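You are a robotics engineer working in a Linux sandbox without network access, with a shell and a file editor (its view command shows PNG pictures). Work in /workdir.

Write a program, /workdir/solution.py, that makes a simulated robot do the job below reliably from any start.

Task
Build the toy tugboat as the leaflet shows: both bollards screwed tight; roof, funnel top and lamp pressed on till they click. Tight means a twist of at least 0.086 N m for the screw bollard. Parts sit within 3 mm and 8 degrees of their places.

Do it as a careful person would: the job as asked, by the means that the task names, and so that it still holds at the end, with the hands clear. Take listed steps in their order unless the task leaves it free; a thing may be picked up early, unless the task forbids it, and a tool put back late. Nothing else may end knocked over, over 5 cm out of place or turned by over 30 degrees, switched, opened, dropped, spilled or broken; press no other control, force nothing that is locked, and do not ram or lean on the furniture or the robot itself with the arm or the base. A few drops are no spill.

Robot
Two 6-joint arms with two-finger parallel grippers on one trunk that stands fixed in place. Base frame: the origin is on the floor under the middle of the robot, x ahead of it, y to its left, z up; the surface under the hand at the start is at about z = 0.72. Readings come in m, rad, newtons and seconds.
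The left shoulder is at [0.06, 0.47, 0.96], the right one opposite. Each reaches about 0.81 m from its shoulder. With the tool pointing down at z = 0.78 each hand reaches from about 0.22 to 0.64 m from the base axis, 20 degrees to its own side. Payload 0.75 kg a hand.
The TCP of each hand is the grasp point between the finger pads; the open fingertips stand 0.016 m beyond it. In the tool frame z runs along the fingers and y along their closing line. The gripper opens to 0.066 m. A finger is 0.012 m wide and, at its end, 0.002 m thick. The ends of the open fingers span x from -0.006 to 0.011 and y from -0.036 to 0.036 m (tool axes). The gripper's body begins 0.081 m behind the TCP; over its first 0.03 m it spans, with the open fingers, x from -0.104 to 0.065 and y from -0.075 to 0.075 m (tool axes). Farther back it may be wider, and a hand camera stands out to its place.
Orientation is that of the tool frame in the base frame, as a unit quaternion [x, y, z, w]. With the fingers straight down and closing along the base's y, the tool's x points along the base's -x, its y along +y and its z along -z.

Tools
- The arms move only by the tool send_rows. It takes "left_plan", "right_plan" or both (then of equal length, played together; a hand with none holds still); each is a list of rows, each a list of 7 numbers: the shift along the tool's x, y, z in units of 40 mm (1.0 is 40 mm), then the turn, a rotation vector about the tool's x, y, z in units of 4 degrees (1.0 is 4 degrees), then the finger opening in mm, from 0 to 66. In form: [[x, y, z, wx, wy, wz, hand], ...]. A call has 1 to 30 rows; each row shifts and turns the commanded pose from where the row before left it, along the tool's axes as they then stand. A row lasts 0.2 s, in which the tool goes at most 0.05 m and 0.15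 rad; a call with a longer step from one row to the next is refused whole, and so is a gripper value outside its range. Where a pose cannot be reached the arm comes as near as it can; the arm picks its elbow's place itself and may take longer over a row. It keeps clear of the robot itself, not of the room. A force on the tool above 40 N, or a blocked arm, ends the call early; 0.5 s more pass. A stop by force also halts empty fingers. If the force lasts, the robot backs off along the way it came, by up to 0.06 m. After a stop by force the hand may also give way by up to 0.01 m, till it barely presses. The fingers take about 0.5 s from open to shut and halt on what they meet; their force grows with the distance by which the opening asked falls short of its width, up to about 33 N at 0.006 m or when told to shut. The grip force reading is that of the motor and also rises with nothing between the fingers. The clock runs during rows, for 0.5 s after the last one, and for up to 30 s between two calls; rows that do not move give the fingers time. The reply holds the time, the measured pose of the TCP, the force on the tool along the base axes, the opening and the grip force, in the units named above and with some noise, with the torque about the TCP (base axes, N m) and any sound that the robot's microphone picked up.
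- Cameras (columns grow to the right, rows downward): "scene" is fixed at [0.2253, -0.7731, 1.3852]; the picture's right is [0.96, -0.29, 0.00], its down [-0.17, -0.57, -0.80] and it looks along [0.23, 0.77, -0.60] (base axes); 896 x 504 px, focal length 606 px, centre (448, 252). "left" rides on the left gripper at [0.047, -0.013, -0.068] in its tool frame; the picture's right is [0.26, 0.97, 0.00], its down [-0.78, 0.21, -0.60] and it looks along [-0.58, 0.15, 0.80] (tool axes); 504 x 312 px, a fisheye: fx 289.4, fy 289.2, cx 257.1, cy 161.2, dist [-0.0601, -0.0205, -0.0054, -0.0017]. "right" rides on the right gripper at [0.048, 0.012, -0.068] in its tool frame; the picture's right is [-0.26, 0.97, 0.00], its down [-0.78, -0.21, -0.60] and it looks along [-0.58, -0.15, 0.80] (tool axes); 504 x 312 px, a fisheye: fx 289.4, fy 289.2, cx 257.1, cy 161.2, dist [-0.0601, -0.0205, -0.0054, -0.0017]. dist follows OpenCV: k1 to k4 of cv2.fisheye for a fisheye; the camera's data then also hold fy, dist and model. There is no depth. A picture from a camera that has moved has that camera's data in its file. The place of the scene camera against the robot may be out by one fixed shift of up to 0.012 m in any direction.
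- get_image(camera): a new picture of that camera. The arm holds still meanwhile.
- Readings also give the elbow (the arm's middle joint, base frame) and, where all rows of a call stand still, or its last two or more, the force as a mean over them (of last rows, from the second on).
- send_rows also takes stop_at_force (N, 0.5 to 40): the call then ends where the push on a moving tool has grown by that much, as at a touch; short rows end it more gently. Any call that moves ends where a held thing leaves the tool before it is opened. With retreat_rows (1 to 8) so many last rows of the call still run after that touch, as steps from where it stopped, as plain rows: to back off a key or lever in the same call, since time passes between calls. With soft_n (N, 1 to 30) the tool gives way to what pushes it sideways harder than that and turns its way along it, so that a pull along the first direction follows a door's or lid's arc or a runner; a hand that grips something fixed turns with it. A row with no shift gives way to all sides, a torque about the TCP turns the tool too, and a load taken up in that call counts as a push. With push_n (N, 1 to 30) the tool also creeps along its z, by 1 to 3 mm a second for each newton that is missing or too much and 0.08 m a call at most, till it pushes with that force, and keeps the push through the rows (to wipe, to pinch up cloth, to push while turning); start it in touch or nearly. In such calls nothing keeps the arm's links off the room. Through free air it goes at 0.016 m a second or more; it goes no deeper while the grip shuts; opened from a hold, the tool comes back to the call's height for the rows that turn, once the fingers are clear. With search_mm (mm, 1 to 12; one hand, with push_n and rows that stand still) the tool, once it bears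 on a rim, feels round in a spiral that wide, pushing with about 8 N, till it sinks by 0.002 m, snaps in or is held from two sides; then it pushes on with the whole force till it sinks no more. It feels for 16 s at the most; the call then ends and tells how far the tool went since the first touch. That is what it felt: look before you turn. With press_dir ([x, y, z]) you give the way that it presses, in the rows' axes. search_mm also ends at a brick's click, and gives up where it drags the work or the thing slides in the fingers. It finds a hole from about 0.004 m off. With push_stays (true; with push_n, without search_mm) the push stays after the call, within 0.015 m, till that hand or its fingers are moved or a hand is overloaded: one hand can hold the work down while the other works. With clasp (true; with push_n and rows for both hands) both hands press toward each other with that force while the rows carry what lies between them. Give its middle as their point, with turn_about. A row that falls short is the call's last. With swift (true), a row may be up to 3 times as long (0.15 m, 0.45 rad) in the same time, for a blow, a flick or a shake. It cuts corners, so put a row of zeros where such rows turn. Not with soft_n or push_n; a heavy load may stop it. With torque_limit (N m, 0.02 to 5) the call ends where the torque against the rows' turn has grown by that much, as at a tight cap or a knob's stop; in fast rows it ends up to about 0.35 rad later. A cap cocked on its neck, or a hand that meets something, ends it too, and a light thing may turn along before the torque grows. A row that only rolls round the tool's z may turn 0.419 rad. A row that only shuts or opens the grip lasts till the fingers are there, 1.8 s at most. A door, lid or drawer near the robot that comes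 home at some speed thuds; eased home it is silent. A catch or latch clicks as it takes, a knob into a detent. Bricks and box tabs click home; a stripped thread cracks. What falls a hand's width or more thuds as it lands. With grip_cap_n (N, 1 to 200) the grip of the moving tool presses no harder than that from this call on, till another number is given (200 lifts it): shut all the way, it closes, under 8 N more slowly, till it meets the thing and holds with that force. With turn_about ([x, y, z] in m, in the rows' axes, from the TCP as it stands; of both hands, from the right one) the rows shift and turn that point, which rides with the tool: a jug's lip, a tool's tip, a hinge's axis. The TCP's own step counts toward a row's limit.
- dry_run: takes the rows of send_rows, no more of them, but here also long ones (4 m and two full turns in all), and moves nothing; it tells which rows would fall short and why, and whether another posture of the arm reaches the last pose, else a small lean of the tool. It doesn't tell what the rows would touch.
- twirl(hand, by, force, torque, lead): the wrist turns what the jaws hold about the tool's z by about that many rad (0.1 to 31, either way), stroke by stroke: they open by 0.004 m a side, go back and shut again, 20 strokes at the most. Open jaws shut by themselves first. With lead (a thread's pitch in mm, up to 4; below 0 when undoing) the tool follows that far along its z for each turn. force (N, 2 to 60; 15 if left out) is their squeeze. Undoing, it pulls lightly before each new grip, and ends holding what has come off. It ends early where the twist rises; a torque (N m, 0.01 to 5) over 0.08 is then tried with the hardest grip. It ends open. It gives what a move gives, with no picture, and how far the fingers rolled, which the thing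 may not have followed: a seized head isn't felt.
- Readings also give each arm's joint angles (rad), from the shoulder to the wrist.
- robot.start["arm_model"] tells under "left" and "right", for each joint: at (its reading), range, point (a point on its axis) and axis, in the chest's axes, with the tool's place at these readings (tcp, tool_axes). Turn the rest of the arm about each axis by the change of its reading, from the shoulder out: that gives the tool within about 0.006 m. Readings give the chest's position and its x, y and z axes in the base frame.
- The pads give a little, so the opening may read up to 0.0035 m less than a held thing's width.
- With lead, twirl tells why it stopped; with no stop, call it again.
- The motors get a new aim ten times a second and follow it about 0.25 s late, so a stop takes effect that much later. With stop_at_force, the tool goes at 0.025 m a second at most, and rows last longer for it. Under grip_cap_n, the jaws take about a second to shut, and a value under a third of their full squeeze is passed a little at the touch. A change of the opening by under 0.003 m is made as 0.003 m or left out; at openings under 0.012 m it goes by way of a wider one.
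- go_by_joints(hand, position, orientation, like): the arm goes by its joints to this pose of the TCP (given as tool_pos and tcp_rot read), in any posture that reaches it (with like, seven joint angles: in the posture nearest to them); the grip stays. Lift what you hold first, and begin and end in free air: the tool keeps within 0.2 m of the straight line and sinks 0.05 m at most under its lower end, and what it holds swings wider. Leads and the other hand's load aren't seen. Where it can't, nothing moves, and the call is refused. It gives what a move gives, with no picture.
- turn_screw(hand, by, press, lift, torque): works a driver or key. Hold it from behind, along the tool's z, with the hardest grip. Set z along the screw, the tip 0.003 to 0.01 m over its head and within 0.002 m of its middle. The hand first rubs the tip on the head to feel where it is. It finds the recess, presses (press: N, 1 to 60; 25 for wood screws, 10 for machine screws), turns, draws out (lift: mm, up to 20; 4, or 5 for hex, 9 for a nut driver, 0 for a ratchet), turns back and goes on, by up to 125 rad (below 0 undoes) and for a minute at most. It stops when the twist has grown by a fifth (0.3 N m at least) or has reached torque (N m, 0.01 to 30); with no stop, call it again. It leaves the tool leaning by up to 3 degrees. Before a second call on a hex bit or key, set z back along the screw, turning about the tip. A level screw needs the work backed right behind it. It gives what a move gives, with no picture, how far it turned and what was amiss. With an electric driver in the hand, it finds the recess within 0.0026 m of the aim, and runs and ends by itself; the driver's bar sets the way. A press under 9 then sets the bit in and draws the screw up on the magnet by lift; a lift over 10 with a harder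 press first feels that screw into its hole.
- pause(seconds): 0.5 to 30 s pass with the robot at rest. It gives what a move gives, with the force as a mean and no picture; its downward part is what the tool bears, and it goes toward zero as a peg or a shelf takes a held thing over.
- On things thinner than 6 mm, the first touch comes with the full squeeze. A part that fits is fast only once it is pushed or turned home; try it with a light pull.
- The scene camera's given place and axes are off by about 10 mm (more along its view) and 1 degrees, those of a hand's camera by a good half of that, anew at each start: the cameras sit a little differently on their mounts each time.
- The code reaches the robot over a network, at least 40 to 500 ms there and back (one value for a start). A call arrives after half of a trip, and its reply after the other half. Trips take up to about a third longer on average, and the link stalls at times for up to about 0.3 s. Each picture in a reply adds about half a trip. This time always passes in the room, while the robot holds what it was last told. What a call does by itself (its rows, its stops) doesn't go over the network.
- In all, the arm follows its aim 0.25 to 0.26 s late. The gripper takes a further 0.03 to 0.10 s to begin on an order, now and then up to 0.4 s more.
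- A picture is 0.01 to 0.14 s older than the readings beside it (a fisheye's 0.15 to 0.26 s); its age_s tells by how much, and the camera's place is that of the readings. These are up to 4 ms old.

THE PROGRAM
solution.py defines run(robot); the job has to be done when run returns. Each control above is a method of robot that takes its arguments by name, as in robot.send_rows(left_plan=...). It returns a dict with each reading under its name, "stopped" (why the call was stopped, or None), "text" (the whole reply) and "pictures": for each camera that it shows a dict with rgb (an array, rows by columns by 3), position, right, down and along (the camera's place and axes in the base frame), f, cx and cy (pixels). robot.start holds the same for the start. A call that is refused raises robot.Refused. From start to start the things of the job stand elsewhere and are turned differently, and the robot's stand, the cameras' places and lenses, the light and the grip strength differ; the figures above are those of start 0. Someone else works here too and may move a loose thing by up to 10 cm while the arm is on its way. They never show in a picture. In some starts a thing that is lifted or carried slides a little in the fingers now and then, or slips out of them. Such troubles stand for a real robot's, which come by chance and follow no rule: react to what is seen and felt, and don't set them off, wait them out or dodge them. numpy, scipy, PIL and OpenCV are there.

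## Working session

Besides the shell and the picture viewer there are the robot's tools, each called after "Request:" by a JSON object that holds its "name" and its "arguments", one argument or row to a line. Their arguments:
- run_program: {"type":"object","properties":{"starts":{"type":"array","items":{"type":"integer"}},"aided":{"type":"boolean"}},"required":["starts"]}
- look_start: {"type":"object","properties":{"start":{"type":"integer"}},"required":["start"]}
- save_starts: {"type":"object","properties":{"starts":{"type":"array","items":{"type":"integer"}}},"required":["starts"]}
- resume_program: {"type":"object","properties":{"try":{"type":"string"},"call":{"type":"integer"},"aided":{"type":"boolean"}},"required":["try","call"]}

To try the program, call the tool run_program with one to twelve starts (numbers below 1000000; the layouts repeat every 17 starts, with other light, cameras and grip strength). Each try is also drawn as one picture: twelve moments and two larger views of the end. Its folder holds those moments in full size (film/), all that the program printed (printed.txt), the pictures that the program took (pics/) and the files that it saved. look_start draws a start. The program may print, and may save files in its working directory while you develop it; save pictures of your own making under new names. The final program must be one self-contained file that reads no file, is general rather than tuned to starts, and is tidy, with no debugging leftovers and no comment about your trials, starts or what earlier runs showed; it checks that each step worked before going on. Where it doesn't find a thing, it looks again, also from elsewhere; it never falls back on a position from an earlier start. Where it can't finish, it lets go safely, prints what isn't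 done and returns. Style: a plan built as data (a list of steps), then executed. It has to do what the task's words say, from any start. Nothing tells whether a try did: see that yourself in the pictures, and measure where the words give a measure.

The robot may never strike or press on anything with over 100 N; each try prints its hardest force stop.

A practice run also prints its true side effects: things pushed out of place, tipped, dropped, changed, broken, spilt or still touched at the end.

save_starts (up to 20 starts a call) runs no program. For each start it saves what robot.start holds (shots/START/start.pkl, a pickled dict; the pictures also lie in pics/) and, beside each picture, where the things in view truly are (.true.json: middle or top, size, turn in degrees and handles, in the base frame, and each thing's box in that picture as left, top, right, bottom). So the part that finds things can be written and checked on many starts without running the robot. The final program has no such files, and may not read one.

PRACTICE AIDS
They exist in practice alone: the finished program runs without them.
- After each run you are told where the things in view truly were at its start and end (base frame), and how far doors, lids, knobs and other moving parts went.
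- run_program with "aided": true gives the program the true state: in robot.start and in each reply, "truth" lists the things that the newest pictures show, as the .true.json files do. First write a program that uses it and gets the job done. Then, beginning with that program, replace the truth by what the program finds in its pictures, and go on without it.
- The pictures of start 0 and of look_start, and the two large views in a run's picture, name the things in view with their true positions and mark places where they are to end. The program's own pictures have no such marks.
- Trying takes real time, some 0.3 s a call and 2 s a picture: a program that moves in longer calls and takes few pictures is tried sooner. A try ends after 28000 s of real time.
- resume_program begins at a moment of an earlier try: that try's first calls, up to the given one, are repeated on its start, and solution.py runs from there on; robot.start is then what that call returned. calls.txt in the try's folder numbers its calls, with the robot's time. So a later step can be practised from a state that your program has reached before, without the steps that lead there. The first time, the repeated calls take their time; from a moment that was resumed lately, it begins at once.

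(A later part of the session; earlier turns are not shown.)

```bash
cd /workdir; cat src/work.py
```

```text
from steps import *
# ---------------------------------------------------------------- picking and placing

STANDING = np.array([2 * MM, 0.4 * MM, 0.2 * MM, 0.012, 0.006, 0.012])
STEADY = np.array([0.3 * MM, 0.3 * MM, 0.4 * MM, 0.012, 0.008, 0.012])
SLIPPING = np.array([1 * MM, 0.3 * MM, 3 * MM, 0.012, 0.06, 0.012])
SLIPS = ((0, 0, 0), (0, 4, 0), (0, -4, 0), (3, 0, 0), (-3, 0, 0), (0, 0, 0.15), (0, 0, -0.15))
SEATED = np.array([1.5 * MM] * 3 + [0.03, 0.03, 0.05])
ON_STUD = np.array([0.7 * MM, 0.7 * MM, 4 * MM, 0.01, 0.01, 0.01])
RUBBING, STIFF, TIGHT = 0.08, 0.13, 0.18
THREAD, SCREW_GRIP, SCREW_GAP = 1.25 * MM / (2 * np.pi), 20, 5 * MM
PRESSES = (8, 13, 18, 24, 30, 37, 45, 53)
OFFERS = level([(0, 0), (0, 0), (1.4, 0), (-1.4, 0), (0, 1.2), (0, -1.2), (0, 0), (2.6, 0), (-2.6, 0), (1.4, 1.4), (-1.4, -1.4)], 0) * MM
CENTRE, HOVER = np.zeros((1, 3)), 22 * MM


class Hand:
    """The arm at work, the part that it holds, and the pose that it is steering for."""

    def __init__(self, bench):
        self.bench, self.arm, self.part = bench, None, None
        self.hold, self.width, self.share, self.balks = np.eye(4), 0.0, 0.0, 0
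        self.goal, self.marks, self.owed = np.eye(4), CENTRE, 0.0

    @property
    def load(self):
        return carry(self.hold, self.part.shape.skin(5 * MM)) if self.part else NOTHING

    @property
    def points(self):
        return np.concatenate([hand_points(self.arm, self.width if self.part else self.arm.grip), self.load])

    @property
    def aside(self):
        return self.arm.offset(self.goal, self.marks)[0]

    @property
    def height(self):
        return self.arm.offset(self.goal, self.marks)[1]

    @property
    def emptied(self):
        return self.part is not None and self.arm.opening < self.width - 4 * MM

    def find_in_hand(self, shot, spread, starts):
        """The best fit of the held part from some starts, each a shift across the fingers, a shift down and a pitch."""
        tool, part = self.arm.pose, self.part
        pad = frame(carry(tool, PAD), tool_turn(np.arctan2(-tool[0, 1], tool[1, 1]), 0))
        company, found = around(self.bench.parts, part), []
        for across, down, pitch in starts:
            start = pad @ frame((across * MM, 0, down * MM), rot_y(pitch)) @ inverse(pad) @ tool @ self.hold
            for part.pose in swivelled([shot], part, start):
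                share = fit([shot], company, [part], spread, (8, 5, 3, 2) if len(starts) > 1 else (3, 2), pad, True)[0]
                moved = step_of(inverse(pad) @ part.pose @ inverse(tool @ self.hold) @ pad)
                found.append((share - 0.01 * np.linalg.norm(moved / (MM, MM, MM, 0.05, 0.05, 0.05)), inverse(tool) @ part.pose))
                found[-1] += (moved,)  #DEV
        note('    in hand', len(starts), *max(found, key=lambda trial: trial[0])[::2])  #DEV
        return max(found, key=lambda trial: trial[0])[:2]

    def look(self, *doubtful, **options):
        """Take a picture; a part in the hand is found anew in it, and counts as having slid only if that plainly shows."""
        arm, part = self.arm, self.part
        if not part:
            return self.bench.look(arm, *doubtful, **options)
        if self.emptied:
            raise Setback(f"the {part.kind.name} has slipped out")
        part.pose = arm.pose @ self.hold
        shot = self.bench.look(arm, part, *doubtful, **options)
        if not self.share:
            self.share, self.hold = self.find_in_hand(shot, STANDING, [(across, 0, 0) for across in (0, -2.5, 2.5)])
        else:
            share, hold = self.find_in_hand(shot, STEADY, [(0, 0, 0)])
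            if share < 0.7:
                better, slid = self.find_in_hand(shot, SLIPPING, SLIPS)
                before, after = (shot.picture.project(carry(inverse(arm.mount) @ each, part.shape.vertices)) for each in (hold, slid))
                note('    slid?', better - share, np.linalg.norm(after - before, axis=1).mean())  #DEV
                plain = share < max(self.share - 0.12, 0.4) and np.linalg.norm(after - before, axis=1).mean() > 4
                if better > share + (0.05 if plain else 0.22):
                    hold = slid
            self.hold = hold
        part.pose = arm.pose @ self.hold
        note('  look', shot.quality, 'trim', step_of(inverse(arm.pose) @ arm.trim @ arm.pose), 'host', shot.moved, shot)  #DEV
        return shot

    def confirm(self, part, spread=NEARBY * (0.5, 0.5, 1, 1, 1, 0.3)):
        """See that a part is where it is thought to be, and correct its place."""
        before = part.pose  #DEV
        shot = self.look(part)
        if part.kind is DECK_PLATE and turn_about([shot], self.bench.parts, part):
            raise Setback("the deck lies the other way round")
        worth, count = merit([shot], self.bench.parts, part, spread, (12, 8, 5, 3, 2))
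        note('  look', shot.quality, 'trim', step_of(inverse(self.arm.pose) @ self.arm.trim @ self.arm.pose), 'part', (worth, count), step_of(inverse(before) @ part.pose), shot.moved, shot)  #DEV
        if worth < LIKELY and count > 25:
            self.bench.lose(part)
            raise Setback(f"the {part.kind.name} is not where it was")

    def face(self, part, *eyes):
        """Bring a camera before a part, from another side than some eyes; tells whether one can get there."""
        ground = self.bench.ground()
        for arm in (self.arm, *self.bench.arms):
            joints = arm and viewpoint(arm, ground, part.middle, max(0.16, 1.5 * part.shape.radius), eyes, 0.85)
            if joints is not None:
                self.arm, arm.grip = arm, WIDE_OPEN
                self.bench.travel(arm, joints, ground)
                return True
        return False

    def sits(self, part, place, short, above=0.0):
        """Find a part that is in its place, `short` of it or where it was left; tells whether it sits, or is up to `above` higher."""
        bench, left, shots = self.bench, [part.pose] + [part.pose @ END_FOR_END] * (part.kind in OBLONG), [self.look(part)]
        for slack in (1.0, 1.4):
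            seat, trials = place(), []
            for part.pose in (*swivelled(shots, part, seat), lifted(seat, short), *left):
                trials.append((merit(shots, bench.parts, part, SEATED)[0], part.pose))
            worth, part.pose = max(trials, key=lambda trial: trial[0])
            aside, height, turn = part.misfit(seat)
            note('  sits?', np.array([t[0] for t in trials]) * 100, aside / MM, height / MM, np.degrees(turn), shots[-1].moved, shots[-1])  #DEV
            if worth * slack > 0.8 and max(aside, height - above, -height) < 1.8 * MM * slack and turn < 0.07 * slack:
                return True
            if slack == 1 and self.face(part, shots[0].camera[:3, 3]):
                shots.append(self.look(part))
        if worth < LIKELY:
            bench.lose(part)
        return False

    def clearance(self, goal, ground, least):
        """How far above a pose the hand and its load are clear of everything, as far as the arm reaches."""
        heights = np.arange(least, 0.12, 0.005)
        poses = np.array([lifted(goal, height) for height in heights])
        count = max(int(np.cumprod(self.arm.reaches(poses)).sum()), 1)
        return heights[ground.room(poses[:count], self.points).argmax()]

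    def vantage(self, goal, ground, height):
        """A pose above the goal, drawn back so that the camera sees where the fingers are going."""
        above, tilt = lifted(goal, height), np.pi - lean(goal)
        backward = unit(-goal[:3, 2] * (1, 1, 0)) * min(height * np.tan(max(tilt - 0.25, 0)), 0.04) * (goal[2, 0] < 0)
        for share in (1, 0.5):
            poses = np.array([shifted(above, backward * share * k) for k in (0, 0.5, 1)])
            room = ground.room(poses, self.points)
            if self.arm.reaches(poses).all() and room.min() == room[0]:
                return poses[-1]
        return above

    def opening_for(self, pose, width, ground):
        """The opening that leaves the fingers about as much room on their outer sides as toward a part between them."""
        openings = np.minimum(width + 2 * np.array([2.5, 4, 6, 8]) * MM, WIDE_OPEN)
        rooms = [ground.room(pose[None], paired(FINGER_POINTS, opening))[0] for opening in openings]
        return openings[np.minimum((openings - width) / 2, np.array([0, 1, 2, 3, 5, 8, 8])[rooms] * MM).argmax()]

    def approach(self, goal, least):
        """Go to where the camera sees a goal from above; gives the height over the goal."""
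        ground = self.bench.ground(self.part)
        height = self.clearance(goal, ground, least)
        joints = self.arm.joints_at(self.vantage(goal, ground, height))
        if not np.isfinite(joints).all():
            raise Setback(f"the {self.arm.side} arm is too short")
        self.bench.travel(self.arm, joints, ground, self.load)
        return height

    def come_down(self, goal, marks, start, end):
        """Go over the goal at one height and straight down to another."""
        self.goal, self.marks, self.owed = goal, marks, 0.0
        self.arm.follow(self.arm.lines(lifted(goal, start), lifted(goal, end)), settle=3 if self.part else 1)

    def steer(self, drop=0.0, circle=0.0, calm=False):
        """Steer for the goal, and keep count of how far the arm has fallen short on its way down: that is how hard it pushes."""
        before = self.height
        if calm:
            self.arm.sink(self.marks.mean(0), drop)
        else:
            self.arm.steer(self.goal, self.marks, drop, circle)
        sunk = max(before - self.height, 0)
        self.owed = max(drop - sunk + self.owed * (sunk < max(0.6 * drop, 1.5 * MM)), 0)
        note('    steer', drop / MM, circle / MM, (carry(self.arm.pose, self.marks) - carry(self.goal, self.marks)).mean(0) / MM, self.aside / MM, 'owed', self.owed / MM, 'F', self.arm.force)  #DEV

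    def centre(self, within, times=3):
        for _ in range(times):
            if self.aside > within:
                self.steer()

    def lower(self, height, give=5 * MM, stride=10 * MM, guided=-1.0, calm=False):
        """Go down till the marks are at a height over their places, or till the arm is held up by `give`.

        Below the height `guided` the seat leads the part, and the goal gives way to it."""
        before = self.height
        for _ in range(40):
            gap, sunk, before = self.height - height, before - self.height, self.height
            if gap < 0.7 * MM or self.owed > give + (sunk > 2 * MM) * (stride - give - 1.5 * MM):
                break
            self.steer(np.clip(gap - self.owed, 1.5 * MM, stride - self.owed), calm=calm)
            if self.height < guided:
                self.goal = shifted(self.goal, (carry(self.arm.pose, self.marks) - carry(self.goal, self.marks)).mean(0) * (0.3, 0.3, 0))

    def rise(self, least=25 * MM):
        """Go straight up till all is clear, and back to where the place just left shows."""
        arm, start, ground = self.arm, self.arm.pose, self.bench.ground(self.part)
        height = self.clearance(start, ground, least)
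        try:
            path = arm.lines(lifted(start, height), self.vantage(start, ground, height), pace=0.7)
        except Setback:
            path = arm.path_to(arm.joints, raised(arm, arm.joints, start[2, 3] + height), 0.5)
        arm.follow(path, free=False, settle=0 if self.part else 2)

    def close_on(self, move):
        """Bring the fingers down beside a part and shut them on it; by a lying pennant they go right down to its flag."""
        arm, part = move.arm, move.part
        self.arm, arm.grip = arm, self.opening_for(part.pose @ move.tool, move.width, self.bench.ground(part))
        height = self.approach(part.pose @ move.tool, PICK_RISE)
        self.confirm(part)
        goal = part.pose @ move.tool
        arm.shunned.append(goal)
        self.come_down(goal, PAD + np.outer((-0.5, 0.5), (0, move.width, 0)), height, min(part.top - carry(goal, PAD)[2] + 8 * MM, height - 10 * MM))
        self.centre(max((arm.grip - move.width) / 4, 1.5 * MM))
        self.lower(-MM if part.kind is PENNANT and not part.upright else MM)
        self.centre(1.5 * MM, 1)
        if self.height > 3 * MM:
            raise Setback(f"the fingers did not get down beside the {part.kind.name}")
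        arm.set_grip(0, grip_cap_n=200)
        note('  gripped', arm.opening / MM, move.width / MM, self.aside / MM, self.height / MM)  #DEV
        if arm.opening < 2 * MM and part.kind is CABIN_BOX:
            part.pose = part.pose @ END_FOR_END  # its white post hardly shows on a white table, and may be at the other end
        elif arm.opening < 2 * MM:
            self.bench.lose(part)
        if not -5 * MM < arm.opening - move.width < 2 * MM:
            raise Setback(f"the fingers did not close on the {part.kind.name}")

    def take(self, move):
        """Grip a part, see how it sits in the fingers, and lift it."""
        self.close_on(move)
        miss = step_of(frame(-PAD) @ inverse(self.arm.pose) @ self.goal @ frame(PAD)) * (1, 0, 1, 0, 1, 0)
        self.part, self.width, self.share, self.balks = move.part, self.arm.opening + MM, 0.0, 0
        self.hold = frame(PAD) @ nudge(miss) @ frame(-PAD) @ inverse(move.tool)
        self.look(spread=DRIFT / 2)
        self.rise(PICK_RISE)
        self.arm.shunned.pop()

    def turn_back(self, part, seat):
        """Turn a part that has swivelled in its seat toward its proper heading, without lifting it."""
        move, share = plan_turn(self.bench, part, seat)
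        self.close_on(move)
        arm, angle, axis = self.arm, wrap(heading(seat) - heading(part.pose)) * share, part.pose[:3, 3]
        note('  turn back', np.degrees(angle), share, move.toll)  #DEV
        self.goal, part.pose = spun(arm.pose, angle, axis), spun(part.pose, angle, axis)
        arm.follow(arm.lines(spun(arm.pose, angle / 2, axis), self.goal), free=False, settle=2)
        arm.ease_off()
        arm.set_grip(self.opening_for(arm.pose, move.width, self.bench.ground(part)))
        self.rise()
        arm.shunned.pop()

    @property
    def grips(self):
        return Grips(self.part.kind, [(inverse(self.hold), self.width, 0)])

    def bring(self, place, depth, marks, host=None):
        """Hold the part just over its place; gives a function that takes aim anew from a fresh picture."""
        station = Station([self.arm], self.grips, place(), depth + HOVER, RELEASE_GAP).among(self.bench.ground(self.part))
        if not np.isfinite(station.least.min()):
            self.arm.shunned.extend(station.tools)
            raise Setback(f"the {self.part.kind.name} cannot be placed as it is held")
        twin = station.best_twin(0, 0)

        def take_aim(spread=DRIFT / 2):
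            self.look(spread=spread, host=host)
            self.goal, self.marks = place() @ twin @ inverse(self.hold), carry(self.hold @ inverse(twin), marks)

        height = self.approach(place() @ twin @ inverse(self.hold), depth + HOVER)
        take_aim(DRIFT)
        self.come_down(self.goal, self.marks, height, depth + 9 * MM)
        take_aim()
        return take_aim

    def insert(self, step, take_aim):
        """Lower the part into its seat, feeling round for the way in wherever it is held up; tells whether it went in."""
        if step.wobbly:
            self.centre(0.5 * MM, 5)
            self.lower(step.rests, 4 * MM, 6 * MM, calm=True)
        else:
            self.centre(1.2 * MM)
            self.lower(step.depth + 3 * MM)
            self.centre(1.0 * MM, 1)
        for count in range(3 if step.wobbly else 7):
            if count:
                if count % 3 == 0:
                    take_aim()
                self.steer(max(4.5 * MM - self.owed, MM * (self.owed < 7 * MM)), min(2 + count, 7) * MM)
            self.lower(step.rests - 3 * MM, 3 * MM, 5 * MM, step.depth - 3 * MM)
            if self.height < step.rests + (min(2.5 * MM, (step.depth - step.rests) / 2) if count else 0.7 * MM):
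                return self.aside < 6 * MM
        return False

    def press(self):
        """Push the part down ever harder, till it clicks."""
        arm, clicks, start = self.arm, self.arm.link.clicks, self.arm.pose
        for force in PRESSES:
            arm.push(start, self.marks.mean(0), force)
            note('  press', force, self.height / MM, self.aside / MM, arm.force, str({k: v for k, v in arm.link.reply.items() if not k.startswith(('left', 'right', 'chest', 'pictures', 'text', 'truth', 'clock', 'stopped'))}))  #DEV
            if arm.link.clicks > clicks or self.height < -6 * MM:
                break

    def put(self, step, place, host):
        """Put the held part in its place and, if that is asked, press it on; tells whether all went well.

        A part that is held up on its way in is lifted, and offered again a little to one side."""
        arm, clicks, take_aim = self.arm, self.arm.link.clicks, self.bring(place, step.depth, step.marks, host)
        offers, presses = OFFERS if step.wobbly else OFFERS[:4], 0
        for count, offer in enumerate(offers):
            if count:
                arm.ease_off()
                self.come_down(self.goal, self.marks, step.depth + 8 * MM, step.depth + 8 * MM)
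                take_aim()
                self.goal = shifted(self.goal, rot_z(heading(self.goal)) @ offer)
            went_in = self.insert(step, take_aim)
            if step.fasten == "press":
                if arm.link.clicks == clicks and self.height < step.rests + 3.2 * MM and self.aside < 4 * MM:
                    self.press()
                    presses += 1
                went_in = arm.link.clicks > clicks
            note('  put', went_in, self.height / MM, self.aside / MM)  #DEV
            if went_in or presses > 1 or step.fasten != "press" and self.height < step.depth - 4 * MM and self.aside < 4 * MM:
                return went_in
        arm.shunned.append(self.goal)
        raise Setback(f"the {self.part.kind.name} did not go in")

    def let_go(self):
        arm, part = self.arm, self.part
        arm.ease_off()
        part.pose, self.part = arm.pose @ self.hold, None
        arm.set_grip(self.opening_for(arm.pose, self.width, self.bench.ground(part)))
        note('  opened', arm.opening / MM, arm.grip / MM, (arm.pose @ self.hold - part.pose)[:3, 3] / MM)  #DEV
        self.rise()

    def set_down(self, pose):
        part = self.part
        self.bring(lambda: pose, 0.0, CENTRE)
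        self.lower(-3 * MM, 2.5 * MM, 5 * MM)
        if self.height > 4.5 * MM:
            self.bench.blocked.append(pose[:3, 3])
            raise Setback(f"something is in the way of the {part.kind.name}")
        self.let_go()
        resting = self.goal @ self.hold
        part.pose = shifted(resting, (part.middle - carry(resting, part.shape.middle)) * (1, 1, 0))
        self.confirm(part)

    def put_away(self):
        """Put the held part on a free spot of the board, upright if the grip allows it; if that keeps failing, right where it is."""
        part, here, self.balks = self.part, self.arm.pose[:3, 3], self.balks + 1
        for rests in (part.kind.rests[:1], part.kind.rests[1:]) * (self.balks < 4):
            spot = best_spot(self.bench, self.bench.ground(part), self.grips, [self.arm], rests,
                             lambda spot: spot.least.min() + 10 * np.linalg.norm(spot.pose[:3, 3] - here))
            if spot is not None:
                return self.set_down(spot.pose)
        self.goal, self.marks, self.owed = lifted(self.arm.pose, -0.3), PAD[None], 0.0
        self.lower(0.0, 3 * MM, 8 * MM)
        self.let_go()
        self.bench.lose(part)

    def recover(self):
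        """After a setback: get clear of the work, with an empty hand."""
        arm = self.arm
        if arm is None:
            return
        arm.ease_off()
        if self.emptied:
            self.bench.lose(self.part, carry(arm.pose, PAD))
            self.part = None
        if not self.part and arm.grip == 0:
            arm.set_grip(arm.opening + 6 * MM)
        if self.bench.ground(self.part).room(arm.pose[None], self.points)[0] < AMPLE:
            self.rise()
        if self.part:
            self.put_away()

    def push(self, part, stroke):
        """Move a part along the board with a fingertip, without bearing down on it, and find it again."""
        arm, before, count = stroke.arm, part.middle, int(np.linalg.norm(stroke.shift) / (8 * MM)) + 1
        self.arm, arm.grip = arm, stroke.opening
        height = self.approach(stroke.tool, PICK_RISE)
        self.confirm(part)
        arm.shunned.append(stroke.tool)
        self.come_down(shifted(stroke.tool, part.middle - before), stroke.tip[None], height, stroke.depth + 8 * MM)
        self.centre(1.2 * MM)
        self.lower(0.0)
        if self.height > 3 * MM:
            raise Setback(f"the finger did not get down to the {part.kind.name}")
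        for ahead in [stroke.shift / count] * count + [0]:
            self.goal = shifted(self.goal, ahead)
            self.steer(min(self.height, 5 * MM - self.owed))
        note('  pushed', self.height / MM, self.aside / MM, arm.force)  #DEV
        self.bench.lose(part, part.middle + stroke.shift)
        self.rise(PICK_RISE)
        self.bench.seek()
        if all(np.linalg.norm(other.middle - part.middle) > 5 * MM for other in self.bench.loose(part.kind)):
            arm.shunned.pop()

    def screw(self, part, seat):
        """Turn a bollard down its stud stroke by stroke till the twist rises, and then on till it reads TIGHT."""
        pinch = part.kind.pinches[0]
        opening = pinch.width + 2 * SCREW_GAP
        arm, swing = plan_swing(self.bench.arms, self.bench.ground(part), carry(seat, pinch.point), opening)
        self.arm, arm.grip = arm, opening
        arm.shunned.append(swing[0])
        height = self.approach(swing[0], PICK_RISE)
        self.confirm(part, ON_STUD)
        to_go, stiff, squeeze = max(part.pose[2, 3] - seat[2, 3], 0) / THREAD, False, SCREW_GRIP
        note('  screw', arm.side, len(swing), np.degrees(np.arccos(-swing[0][2, 2])), step_of(inverse(seat) @ part.pose), 'to go', to_go)  #DEV
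        swing[:, :2, 3] += part.pose[:2, 3] - seat[:2, 3]
        self.come_down(swing[0], PAD[None], height, to_go * THREAD + 15 * MM)
        self.centre(1.5 * MM)
        for _ in range(int((to_go + 5 * np.pi) / (len(swing) - 1) / SWING_STEP) + 10):
            poses = lifted(swing[:4] if stiff else swing, max(to_go - 1, 0) * THREAD)
            self.goal, self.owed = poses[0], 0.0
            self.lower(2 * MM)
            self.centre(2 * MM, 2)
            arm.set_grip(0, grip_cap_n=squeeze)
            if abs(arm.opening - pinch.width) > 2.5 * MM or self.height > 4.5 * MM:
                raise Setback("the fingers did not close on the bollard")
            poses = lifted(poses, min(self.height, 0))
            stopped = arm.turn(poses[1:], **{} if stiff else {"torque_limit": STIFF})
            at = np.linalg.norm(poses[:, :3, :3] - arm.pose[:3, :3], axis=(1, 2)).argmin()
            to_go, twist = to_go - at * SWING_STEP, arm.twist
            note('    stroke', at, 'to go', to_go, stopped, arm.twist, np.array(arm.offset(poses[at], self.marks)) / MM, arm.opening / MM, arm.force, 'TEST' * bool(stiff), str(arm.link.reply.get('heard')))  #DEV
            arm.ease_off()
            arm.set_grip(opening)
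            arm.get_in_step()
            part.pose = lifted(seat, max(to_go, 0) * THREAD)
            if stiff and twist > TIGHT:
                arm.shunned.pop()
                return self.rise()
            if stiff and twist > STIFF:
                squeeze = min(squeeze + 3, SCREW_GRIP + 9)
            stiff = stopped or twist > (RUBBING if stiff and to_go < 0 else STIFF)
            arm.follow(arm.joints_at(poses[list(range(at, -1, -1)) + [0]]), free=False)
        raise Setback("the bollard did not come tight")
```

```bash
cd /workdir; cat src/arm.py; cat dev/harness.py
```

```text
from vis import *
# ---------------------------------------------------------------- the arms

SHOULDERS = {"left": (0.06, 0.47, 0.96), "right": (0.06, -0.47, 0.96)}
MOUNTS = {"left": (0.0475, -0.0126, -0.0674, -0.5443, -0.4190, 1.2634),
          "right": (0.0475, 0.0126, -0.0672, -0.4489, -0.5820, 1.7590)}
UPPER_ARM, FOREARM, HAND = np.array([0.06, 0.0, 0.3]), 0.3, 0.1998
TOOL_AXES = np.array([[0.0, 0, 1], [0, 1, 0], [-1, 0, 0]])
JOINT_LOW = np.array([-2.9, -1.5, 0.36, -2.4, 0.26, -2.95])
JOINT_HIGH = np.array([2.9, 1.235, 2.75, 2.4, 2.1, 2.95])
AIM_HIGH = np.array([3.0, 1.212, 3.0, 3.0, 2.18, 3.03])
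COMPLIANCE = 1 / np.array([260.0, 380, 330, 110, 55, 15])
GOING_ON, TURNING_BACK = np.array([0.3, 0.06, 0.1]), np.array([6.0, 9, 9])
JIGGLE = np.outer([1, -0.8, 0.55, -0.35, 0], [0, 0, 0, 0.016, 0.016, 0.024])
SWELLING = np.array([0.45, 0.6, 0.7, 0.8, 0.9, 1, 1, 1, 1, 0.85, 0.65, 0.45, 0.25, 0])
WIDE_OPEN = 66 * MM
ROW_UNITS = np.repeat([40 * MM, np.radians(4)], 3)


def linkage(joints):
    """Axes and pivots of the six joints and the tool's pose, all seen from the shoulder."""
    waist = rot_z(joints[0])
    upper = waist @ rot_y(joints[1])
    fore = upper @ rot_y(joints[2] - np.pi / 2)
    cuff = fore @ rot_x(joints[3]) @ rot_y(joints[4])
    elbow = upper @ UPPER_ARM
    wrist = elbow + fore[:, 0] * FOREARM
    axes = np.array([UP, waist[:, 1], waist[:, 1], fore[:, 0], cuff[:, 1], cuff[:, 0]])
    pivots = np.array([np.zeros(3), np.zeros(3), elbow, wrist, wrist, wrist])
    return axes, pivots, frame(wrist + cuff[:, 0] * HAND, cuff @ rot_x(joints[5]) @ TOOL_AXES)


def jacobian(joints, point=(0, 0, 0)):
    """Shift of a point of the tool and turn of the tool for each joint, in the shoulder's axes."""
    axes, pivots, tool = linkage(joints)
    return np.hstack([cross(axes, carry(tool, point) - pivots), axes]).T


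def joints_for(tool):
    """Joint angles for one or many tool poses seen from the shoulder; nan where the arm is too short."""
    x, y, z = tool[..., :3, 0], tool[..., :3, 1], tool[..., :3, 2]
    wrist = tool[..., :3, 3] - z * HAND
    waist, out, up = np.arctan2(wrist[..., 1], wrist[..., 0]), np.hypot(wrist[..., 0], wrist[..., 1]), wrist[..., 2]
    upper, span = np.linalg.norm(UPPER_ARM), np.hypot(out, up)
    cosine = (upper ** 2 + span ** 2 - FOREARM ** 2) / (2 * upper * span)
    rise = np.arctan2(out, up) - np.arccos(np.where(np.abs(cosine) <= 1, cosine, np.nan))
    shoulder = rise - np.arctan2(UPPER_ARM[0], UPPER_ARM[2])
    dip = np.arctan2(out - upper * np.sin(rise), up - upper * np.cos(rise))
    ahead = np.stack([np.cos(waist) * np.sin(dip), np.sin(waist) * np.sin(dip), np.cos(dip)], -1)
    aside = np.stack([-np.sin(waist), np.cos(waist), 0 * waist], -1)
    roll = np.arctan2((aside * z).sum(-1), -(cross(ahead, aside) * z).sum(-1))
    bend = np.arccos(np.clip((ahead * z).sum(-1), -1, 1))
    twist = np.arctan2((ahead * y).sum(-1), -(ahead * x).sum(-1))
    return np.stack([waist, shoulder, dip - shoulder, roll, bend, twist], -1)


def tool_turn(yaw, tilt):
    """The tool pointing down and tilted toward the heading `yaw`, with its camera behind."""
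    return rot_z(yaw) @ rot_y(-tilt) @ np.diag([-1.0, 1, -1])


def eased(count):
    """Fractions of a move that starts and ends gently."""
    speed = np.minimum(np.minimum(np.arange(count) + 0.6, 0.5 * np.arange(count)[::-1] + 0.2), 1.6)
    return np.cumsum(speed) / speed.sum()


def note(*a): pass  #DEV


class Setback(Exception):
    """Something did not work, and the step has to be taken up anew."""


class Arm:
    """One arm with its calibration. It makes up for the lag that friction gives each joint."""

    def __init__(self, link, side):
        self.link, self.side, self.mirror = link, side, 1 if side == "right" else -1
        self.shoulder = frame(SHOULDERS[side])
        self.nominal_mount = nudge(np.array(MOUNTS[side]))
        self.base, self.zero, self.mount, self.trim = self.shoulder.copy(), np.zeros(6), self.nominal_mount.copy(), np.eye(4)
        self.grip, self.board_colour = WIDE_OPEN, np.array(PAINTS["teal"], float)
        self.way, self.learnt, self.shakes, self.shunned, self.offsets = np.zeros(6), np.zeros((2, 6)), 0, [], []
        self.read(link.reply)
        self.aim = self.joints.copy()
        self.rest = self.joints_at(frame((0.33, -0.47 * self.mirror, 1.0), tool_turn(0, 0)))

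    def read(self, reply):
        side, mirror = self.side, self.mirror
        self.angles = np.array(reply[f"{side}_joint angles"])[[0, 1, 3, 4, 5, 6]] * (mirror, 1, 1, mirror, 1, mirror)
        self.joints = self.fused(frame(reply[f"{side}_tool_pos"], Rotation.from_quat(reply[f"{side}_tcp_rot"]).as_matrix()))
        self.opening = reply[f"{side}_opening"]
        self.force = np.array(reply[f"{side}_force"])
        self.twist = np.array(reply[f"{side}_ft_torque"]) @ -linkage(self.joints)[2][:3, 2]

    def fused(self, reading):
        """The joint angles that agree best with both the coarse joint readings and a reading of the tool's pose."""
        tool, read = linkage(self.angles)[2], inverse(self.shoulder) @ reading
        miss = np.concatenate([read[:3, 3] - tool[:3, 3], vector_of(read[:3, :3] @ tool[:3, :3].T)])
        weight = np.repeat([1 / 0.05, 1 / 1.2], 3)
        slope = jacobian(self.angles) * weight[:, None]
        return self.angles + np.linalg.solve(slope.T @ slope + np.eye(6) / 1.5 ** 2, slope.T @ (miss * weight))

    def photograph(self):
        """Take a picture, and read the joints anew from the camera's given place.

        That place goes with the nominal mount, except in so far as the pictures so far plainly tell otherwise."""
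        picture = Picture(self.link.robot.get_image(camera=self.side)["pictures"][self.side])
        self.offsets.append(step_of(inverse(self.shoulder @ linkage(self.joints)[2] @ self.nominal_mount) @ picture.given))
        offset = np.median(self.offsets, 0)
        offset *= np.abs(offset) > np.repeat([MM, 0.004], 3) * (0.7 + 1.3 / np.sqrt(len(self.offsets)))
        self.joints = self.fused(picture.given @ inverse(self.nominal_mount @ nudge(offset)))
        return picture

    def pose_at(self, joints):
        return self.trim @ self.base @ linkage(joints + self.zero)[2]

    @property
    def pose(self):
        return self.pose_at(self.joints)

    def joints_at(self, pose):
        return joints_for(inverse(self.trim @ self.base) @ pose) - self.zero

    def reaches(self, pose):
        joints = self.joints_at(pose)
        return ((joints > JOINT_LOW) & (joints < JOINT_HIGH)).all(-1)

    def bearing(self, point):
        return np.arctan2(*(point - self.base[:3, 3])[1::-1])

    def lag(self, joints, way):
        """How far each joint comes to rest from its aim after moving the given way."""
        pivots = linkage(joints)[1]
        outward = np.array([np.cos(joints[0]), np.sin(joints[0]), 0])
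        load = max((7.4 * pivots[2] + 12.3 * pivots[3]) @ outward + 0.3, 2.0)
        rising = np.array([-4.8, 0.8 * load, 0.5, -3.0, -3.0, -6.0]) * 1e-3 + self.learnt[0]
        falling = np.array([4.8, 4.2 * load, 23.0, 3.5, 4.5, 6.0]) * 1e-3 + self.learnt[1]
        return (rising + falling) / 2 + way * (rising - falling) / 2

    def send(self, aims, **options):
        """Play a series of aims for the joints, one a row."""
        def step_between(first, second):
            return step_of(inverse(linkage(first)[2]) @ linkage(second)[2])

        stops = [self.aim]
        for aim in np.minimum(aims, AIM_HIGH):
            step = step_between(stops[-1], aim)
            count = int(max(np.linalg.norm(step[:3]) / 0.046, np.linalg.norm(step[3:]) / 0.14)) + 1
            stops.extend(np.linspace(stops[-1], aim, count + 1)[1:])
        for start in range(0, len(stops) - 1, 30):
            some = stops[start:start + 31]
            rows = [[*(step_between(a, b) / ROW_UNITS).tolist(), self.grip / MM] for a, b in zip(some, some[1:])]
            reply = self.link.call("send_rows", **{f"{self.side}_plan": rows}, **options)
            self.aim = some[-1]
            trouble = reply["stopped"] or next((key for key in reply if "out of reach" in key), None)
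            if trouble:
                self.aim, self.way = self.joints.copy(), np.zeros(6)
                raise Setback(f"the {self.side} arm was stopped: {trouble}")

    def follow(self, path, free=True, settle=0, **options):
        """Take the joints through a path, one point a row, and wait some rows. Only moves in free air teach the lag."""
        start, held, aim, aims = self.joints, self.joints.copy(), self.aim.copy(), []
        for k, joints in enumerate(path):
            ahead = path[min(k + 1, len(path) - 1)] - held
            turning = (ahead * self.way <= 0) & (np.abs(ahead) > np.array([1, 2, 3, 1, 1, 2]) * 1e-3)
            self.way = np.where(turning, np.sign(ahead), self.way)
            moving = turning | ((joints - held) * self.way > 1e-5)
            held = np.where(moving, joints, held)
            aim = np.where(moving, joints - self.lag(joints, self.way), aim)
            aims.append(aim)
        self.send(aims + [aim] * settle, **options)
        if free:
            miss = np.clip(self.joints - self.aim - self.lag(self.joints, self.way), -0.01, 0.01)
            moved = np.abs(held - start) > 1e-3
            for row, way in enumerate((1, -1)):
                self.learnt[row] = np.clip(self.learnt[row] + 0.4 * miss * (moved & (self.way == way)), -0.015, 0.015)

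    def rows_along(self, way, pace=1.0):
        """Rows of a move through a series of joint angles."""
        poses = [linkage(joints)[2] for joints in way]
        steps = np.array([step_of(inverse(a) @ b) for a, b in zip(poses, poses[1:])])
        gone = np.append(0, np.cumsum(np.max([np.linalg.norm(steps[:, :3], axis=1) / 0.038, np.linalg.norm(steps[:, 3:], axis=1) / 0.13,
                                              np.abs(np.diff(way, axis=0)).max(1) / 0.2], 0) + 1e-9))
        marks = eased(int(gone[-1] / pace + 2.8)) * gone[-1]
        return np.column_stack([np.interp(marks, gone, angles) for angles in way.T])

    def path_to(self, start, goal, pace=1.0):
        """Rows of a move that is straight in the joints."""
        return self.rows_along(np.linspace(start, goal, 5), pace)

    def lines(self, *goals, pace=1.0):
        """Rows of straight moves of the tool from where it is through some poses."""
        poses = []
        for first, goal in zip((self.pose, *goals), goals):
            turn, shift = vector_of(first[:3, :3].T @ goal[:3, :3]), goal[:3, 3] - first[:3, 3]
            length = max(np.linalg.norm(shift) / 0.02, np.linalg.norm(turn) / 0.1)
            if length > 0.03 or not poses:
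                poses += [frame(first[:3, 3] + shift * part, first[:3, :3] @ rot_of(turn * part)) for part in eased(int(length / pace + 2.6))]
        path = self.joints_at(np.array(poses))
        if not ((path > JOINT_LOW - 0.1) & (path < JOINT_HIGH + 0.06)).all():
            raise Setback(f"the {self.side} arm cannot follow its line")
        return path

    def offset(self, goal, marks):
        """How far some points of the tool are from where they are in `goal`: sideways at most, and upward on average."""
        miss = carry(self.pose, marks) - carry(goal, marks)
        return np.hypot(miss[:, 0], miss[:, 1]).max(), miss[:, 2].mean()

    def steer(self, goal, marks, drop=0.0, circle=0.0):
        """A small, exact move that brings the marks over their places in `goal` and lowers them by `drop`.

        The big joints rather go on the way they last went, as far as their stops allow. The wrist does the rest, with a jiggle
        that beats its friction or, to feel for a hole, in circles of some radius."""
        axes, pose, joints = (self.trim @ self.base)[:3, :3], self.pose, self.joints + self.zero
        slopes = [np.kron(np.eye(2), axes) @ jacobian(joints, mark) for mark in marks]
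        across, upward = 1 / np.sqrt(len(marks)), 0.4 if drop else 0.15
        slope = np.vstack([across * each[:2] for each in slopes] + [upward * np.mean(slopes, 0)[2], 0.012 * slopes[0][3:]])
        miss = np.concatenate([0.7 * across * (carry(goal, marks) - carry(pose, marks))[:, :2].ravel(), [-upward * drop],
                               0.012 * vector_of(goal[:3, :3] @ pose[:3, :3].T)])
        choices = []
        for big in np.ndindex(2, 2, 2):
            some = slope * (*big, 1, 1, 1)
            step = np.linalg.solve(some.T @ some + 1e-5 * np.eye(6), some.T @ miss)
            toll = np.where((step * self.way)[:3] > 0, GOING_ON, TURNING_BACK) @ big
            toll += 20 * (np.mean(slopes, 0)[2] @ step > -drop / 2 and drop > 0)
            toll += 1000 * (step[1] > max(AIM_HIGH[1] + 0.01 - self.joints[1], 0))
            choices.append((np.linalg.norm(slope @ step - miss) ** 2 + toll * MM ** 2, step))
        step = min(choices, key=lambda choice: choice[0])[1]
        way = np.where(step == 0, self.way, np.sign(step)) * (1, 1, 1, 0, 0, 0)
        start = self.aim + self.lag(self.joints, self.way) - self.lag(self.joints, way)
        self.way, self.shakes = way, self.shakes + 1
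        wobble = JIGGLE * (-1) ** self.shakes
        if circle:
            turn = np.arange(len(SWELLING)) * 0.42 * np.pi + self.shakes
            roll = np.sin(turn) / max(np.sin(joints[4]), 0.45)
            wobble = np.column_stack([np.zeros((len(turn), 3)), roll, np.cos(turn), 1.5 * np.cos(0.7 * turn) - roll * np.cos(joints[4])])
            wobble *= SWELLING[:, None] * circle / HAND
        self.send(start + step * np.minimum(np.arange(1, len(wobble) + 1) / 2, 1)[:, None] + wobble)

    def sink(self, point, drop):
        """Lower a point of the tool by the shoulder alone, so that nothing sways; at the shoulder's height it goes straight down."""
        shoulder = np.arange(6) == 1
        way = np.where(shoulder, 1, self.way)
        aim = self.aim + self.lag(self.joints, self.way) - self.lag(self.joints, way) - shoulder * drop / jacobian(self.joints, point)[2, 1]
        self.way = way
        self.send([(self.aim + aim) / 2, aim, aim])

    def push(self, pose, point, force):
        """Push a point of the tool straight down with some force, keeping it over its place in `pose`."""
        joints = self.joints_at(shifted(pose, UP * self.offset(pose, point[None])[1]))
        torque = jacobian(joints + self.zero, point)[2] * -force
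        self.way = np.sign(torque) * (np.abs(torque) > 0.03 * force)
        aim = joints + COMPLIANCE * torque - self.lag(joints, self.way)
        self.send([(self.aim + aim) / 2, aim, aim, aim])

    def turn(self, poses, **options):
        """Go through some poses; tells whether a limit on the twist stopped the hand on the way."""
        try:
            self.follow(self.joints_at(poses), free=False, **options)
        except Setback as stop:
            note('      stop', str(stop))  #DEV
            if "torque" not in str(stop):
                raise
            return True
        return False

    def ease_off(self):
        """Stop pushing and stay in place, readier to sink than to rise."""
        self.way = -np.sign(jacobian(self.joints)[2]) * (0, 1, 1, 0, 0, 0)
        self.send([self.joints - self.lag(self.joints, self.way)] * 2)

    def set_grip(self, opening, rows=1, **options):
        opening = float(np.clip(opening, 0, WIDE_OPEN))
        if opening != self.grip or options:
            self.grip = opening
            self.send([self.aim] * rows, **options)

    def get_in_step(self):
        """Tell the arm its aim outright, so that the rows that follow start from a known pose."""
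        aim = self.joints - self.lag(self.joints, np.zeros(6))
        pose = self.shoulder @ linkage(aim)[2]
        try:
            reply = self.link.call("go_by_joints", hand=self.side, position=pose[:3, 3].tolist(),
                                   orientation=Rotation.from_matrix(pose[:3, :3]).as_quat().tolist(),
                                   like=self.link.reply[f"{self.side}_joint angles"])
        except Setback as trouble:
            note('!! sync refused', str(trouble))  #DEV
            return
        self.aim, self.way = self.joints.copy() if reply["stopped"] else aim, np.zeros(6)


class Link:
    """The line to the robot; every reply updates both arms, and the clicks that are heard are counted."""

    def __init__(self, robot):
        self.robot, self.reply, self.clicks = robot, robot.start, 0
        self.arms = [Arm(self, side) for side in ("right", "left")]

    def call(self, name, **arguments):
        try:
            self.reply = getattr(self.robot, name)(**arguments)
        except self.robot.Refused as refusal:
            raise Setback(f"the robot refused a move: {refusal}")
        self.clicks += any(sound in str(self.reply.get("heard")) for sound in ("snap", "click"))
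        for arm in self.arms:
            arm.read(self.reply)
        return self.reply
"""dev harness: logging, overlays and state pickles"""
import sys; sys.path[:0]=['/workdir/src','/workdir/dev','/workdir']
import job as jobmod,pickle,time,os,traceback
from job import *
from rec import Rec,TimeUp
from draw import overlay
np.set_printoptions(linewidth=250,suppress=True,legacy='1.25',precision=2)
U=np.array([MM]*3+[np.pi/180]*3)
KINDS={k.name:k for k in KIT+[HULL,DECK_PLATE,BOARD]}
class H: job=None; robot=None; base=0; log=None
def fmt(x):
    if isinstance(x,Shot):
        n=H.robot.n+H.base; B=H.job.bench
        cv2.imwrite(f'o{n:04d}.jpg',overlay(x.picture,x.camera,[(p.shape,p.pose) for p in B.parts]+x.hand(),reach=2,spacing=3.0)); 
        pickle.dump(dict(side=x.arm.side,camera=x.camera,mount=x.arm.mount,opening=x.opening,parts=[(p.kind.name,p.pose) for p in B.parts]),open(f'o{n:04d}.pkl','wb'))
        return f'o{n:04d}'
    if isinstance(x,np.ndarray): return '['+' '.join(f'{v:.1f}' for v in (x/U if x.shape==(6,) else x.ravel()))+']'
    if isinstance(x,list): return '['+','.join(fmt(v) for v in x)+']'
    if isinstance(x,tuple): return '/'.join(fmt(v) for v in x)
    if isinstance(x,(float,np.floating)): return f'{x:.2f}'
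    return str(x)
def note(*a):
    H.log and H.log.write(f'{H.robot.n+H.base:4d} '+' '.join(fmt(x) for x in a)+'\n'); H.log and H.log.flush()
for m in list(sys.modules.values()):
    if getattr(m,'__file__',None) and '/workdir/src' in m.__file__: m.note=note
def save(job,tag):
    B=job.bench; P=B.parts; ix=lambda p:None if p is None else P.index(p); n=H.robot.n+H.base
    st=dict(n=n,arms=[{k:v for k,v in a.__dict__.items() if k!='link'} for a in B.arms],parts=[(p.kind.name,p.pose,p.fitted) for p in P],missing=[k.name for k in B.missing],
        hull=ix(B.hull),board=ix(B.board),leads=B.leads,done={k:ix(p) for k,p in job.fitted.items() if p in P},hand={k:v for k,v in job.hand.__dict__.items() if k not in('bench','arm','part')},arm=job.hand.arm and job.hand.arm.side,part=ix(job.hand.part))
    pickle.dump(st,open(f'state{n:04d}.pkl','wb')); note('== saved',tag)
def restore(job,path):
    st=pickle.load(open(path,'rb')); B=job.bench; H.base=st['n']
    for a,d in zip(B.arms,st['arms']): a.__dict__.update(d)
    B.parts=[Part(KINDS[k],p) for k,p,f in st['parts']]
    for p,x in zip(B.parts,st['parts']): p.fitted=x[2]
    g=lambda i:None if i is None else B.parts[i]
    B.missing=[KINDS[k] for k in st['missing']]; B.hull,B.board=g(st['hull']),g(st['board']); B.leads=st.get('leads',[]); job.fitted={k:g(i) for k,i in st['done'].items()}
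    job.hand.__dict__.update(st['hand']); job.hand.part=g(st['part']); job.hand.arm=st['arm'] and [a for a in B.arms if a.side==st['arm']][0]
def begin(robot,state=None):
    H.robot=Rec(robot); H.log=open('log.txt','w'); H.job=job=Job(H.robot)
    if state: restore(job,state)
    open('base','w').write(str(H.base))
    return job
def dev_run(robot,skip=(),limit=100,state=None,until=None):
    """the real job, but a failed step does not end it"""
    job=begin(robot,state); H.robot.limit=time.time()+limit*60; t0=time.time()
    STEPS[:]=[s for s in STEPS if not any(k in s.name for k in skip)]
    if until: del STEPS[[s.name for s in STEPS].index(until)+1:]
    real=job.persist; bad=[]
    def persist(name,action,*a):
        if state and name in('survey','clearing the way'): return
        if a and a[0].host not in job.fitted or name in bad: return
        if name=='inspection': STEPS[:]=[s for s in STEPS if s.name in job.fitted]
        try: real(name,action,*a)
        except Exception as e:
            note('!!!! FAILED',name,str(e) if isinstance(e,Setback) else traceback.format_exc()); print('FAILED',name,repr(e)[:200]); bad.append(name)
            if name in('survey','deck') or len(bad)>3 or not isinstance(e,Setback): raise TimeUp()
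            if a:
                for q in job.bench.loose(a[0].kind):
                    if q.misfit(job.seat(a[0]))[0]<0.006: q.fitted=True
            try: job.hand.recover()
            except Exception: note('!!!! recover',traceback.format_exc()); raise TimeUp()
        note('time',name,round(job.link.reply['clock']),'real',round(time.time()-t0),'cpu',round(time.process_time())); save(job,name)
    job.persist=persist
    try: job.build(); persist('winding up',job.wind_up)
    except TimeUp: print('TIME UP')
    print('undone',[s.name for s in job.undone],'astray',[s.name for s in job.astray])
def inject(p,kinds=None):
    """now and then open the fingers in the middle of a carry"""
    real,real_call,seen=Bench.go,Link.call,{}
    rng=np.random.default_rng(int(time.time()*1e6)%2**31+os.getpid()); armed=[]
    def go(self,arm,joints,ground,load=NOTHING):
        part=H.job.hand.part
        if len(load) and part and seen.get(part.kind,0)<KIT.count(part.kind)+(part.kind is DECK_PLATE) and rng.random()<(p.get(part.kind.name,p['*'])):
            seen[part.kind]=seen.get(part.kind,0)+1; armed.append(arm)
        try: return real(self,arm,joints,ground,load)
        finally: armed.clear()
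    def call(self,name,**kw):
        if armed and name=='send_rows' and len(kw.get(armed[0].side+'_plan',[]))>4:
            arm=armed.pop(); rows=[list(r) for r in kw[arm.side+'_plan']]; k=int(rng.integers(1,len(rows)-2)); rows=rows[:k+3]
            for r in rows[k:]: r[6]=min(66,arm.opening/MM+6)
            real_call(self,name,**{arm.side+'_plan':rows}); real_call(self,name,**{arm.side+'_plan':[[0]*7]})
            note('!! INJECT',H.job.hand.part.kind.name,k,arm.pose[:3,3]/MM); arm.get_in_step(); raise Setback('injected drop')
        return real_call(self,name,**kw)
    Bench.go,Link.call=go,call
def lamp_trials(n):
    real,done=Hand.put,[]
    def put(self,step,place,host):
        if step.wobbly and not done:
            done.append(1); take_aim=self.bring(place,step.depth,step.marks,host)
            for k in range(n):
                if k: self.arm.ease_off(); self.come_down(self.goal,self.marks,step.depth+8*MM,step.depth+8*MM); take_aim()
                self.centre(0.5*MM,5); a=(carry(self.arm.pose,self.marks)-carry(self.goal,self.marks))[0]/MM
                self.lower(step.rests+2*MM,4*MM,6*MM,calm=True)
                note('  TRIAL',self.arm.side,a,(carry(self.arm.pose,self.marks)-carry(self.goal,self.marks))[0]/MM,np.degrees(lean(host.pose)))
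            self.arm.ease_off(); self.rise()
        return real(self,step,place,host)
    Hand.put=put
```

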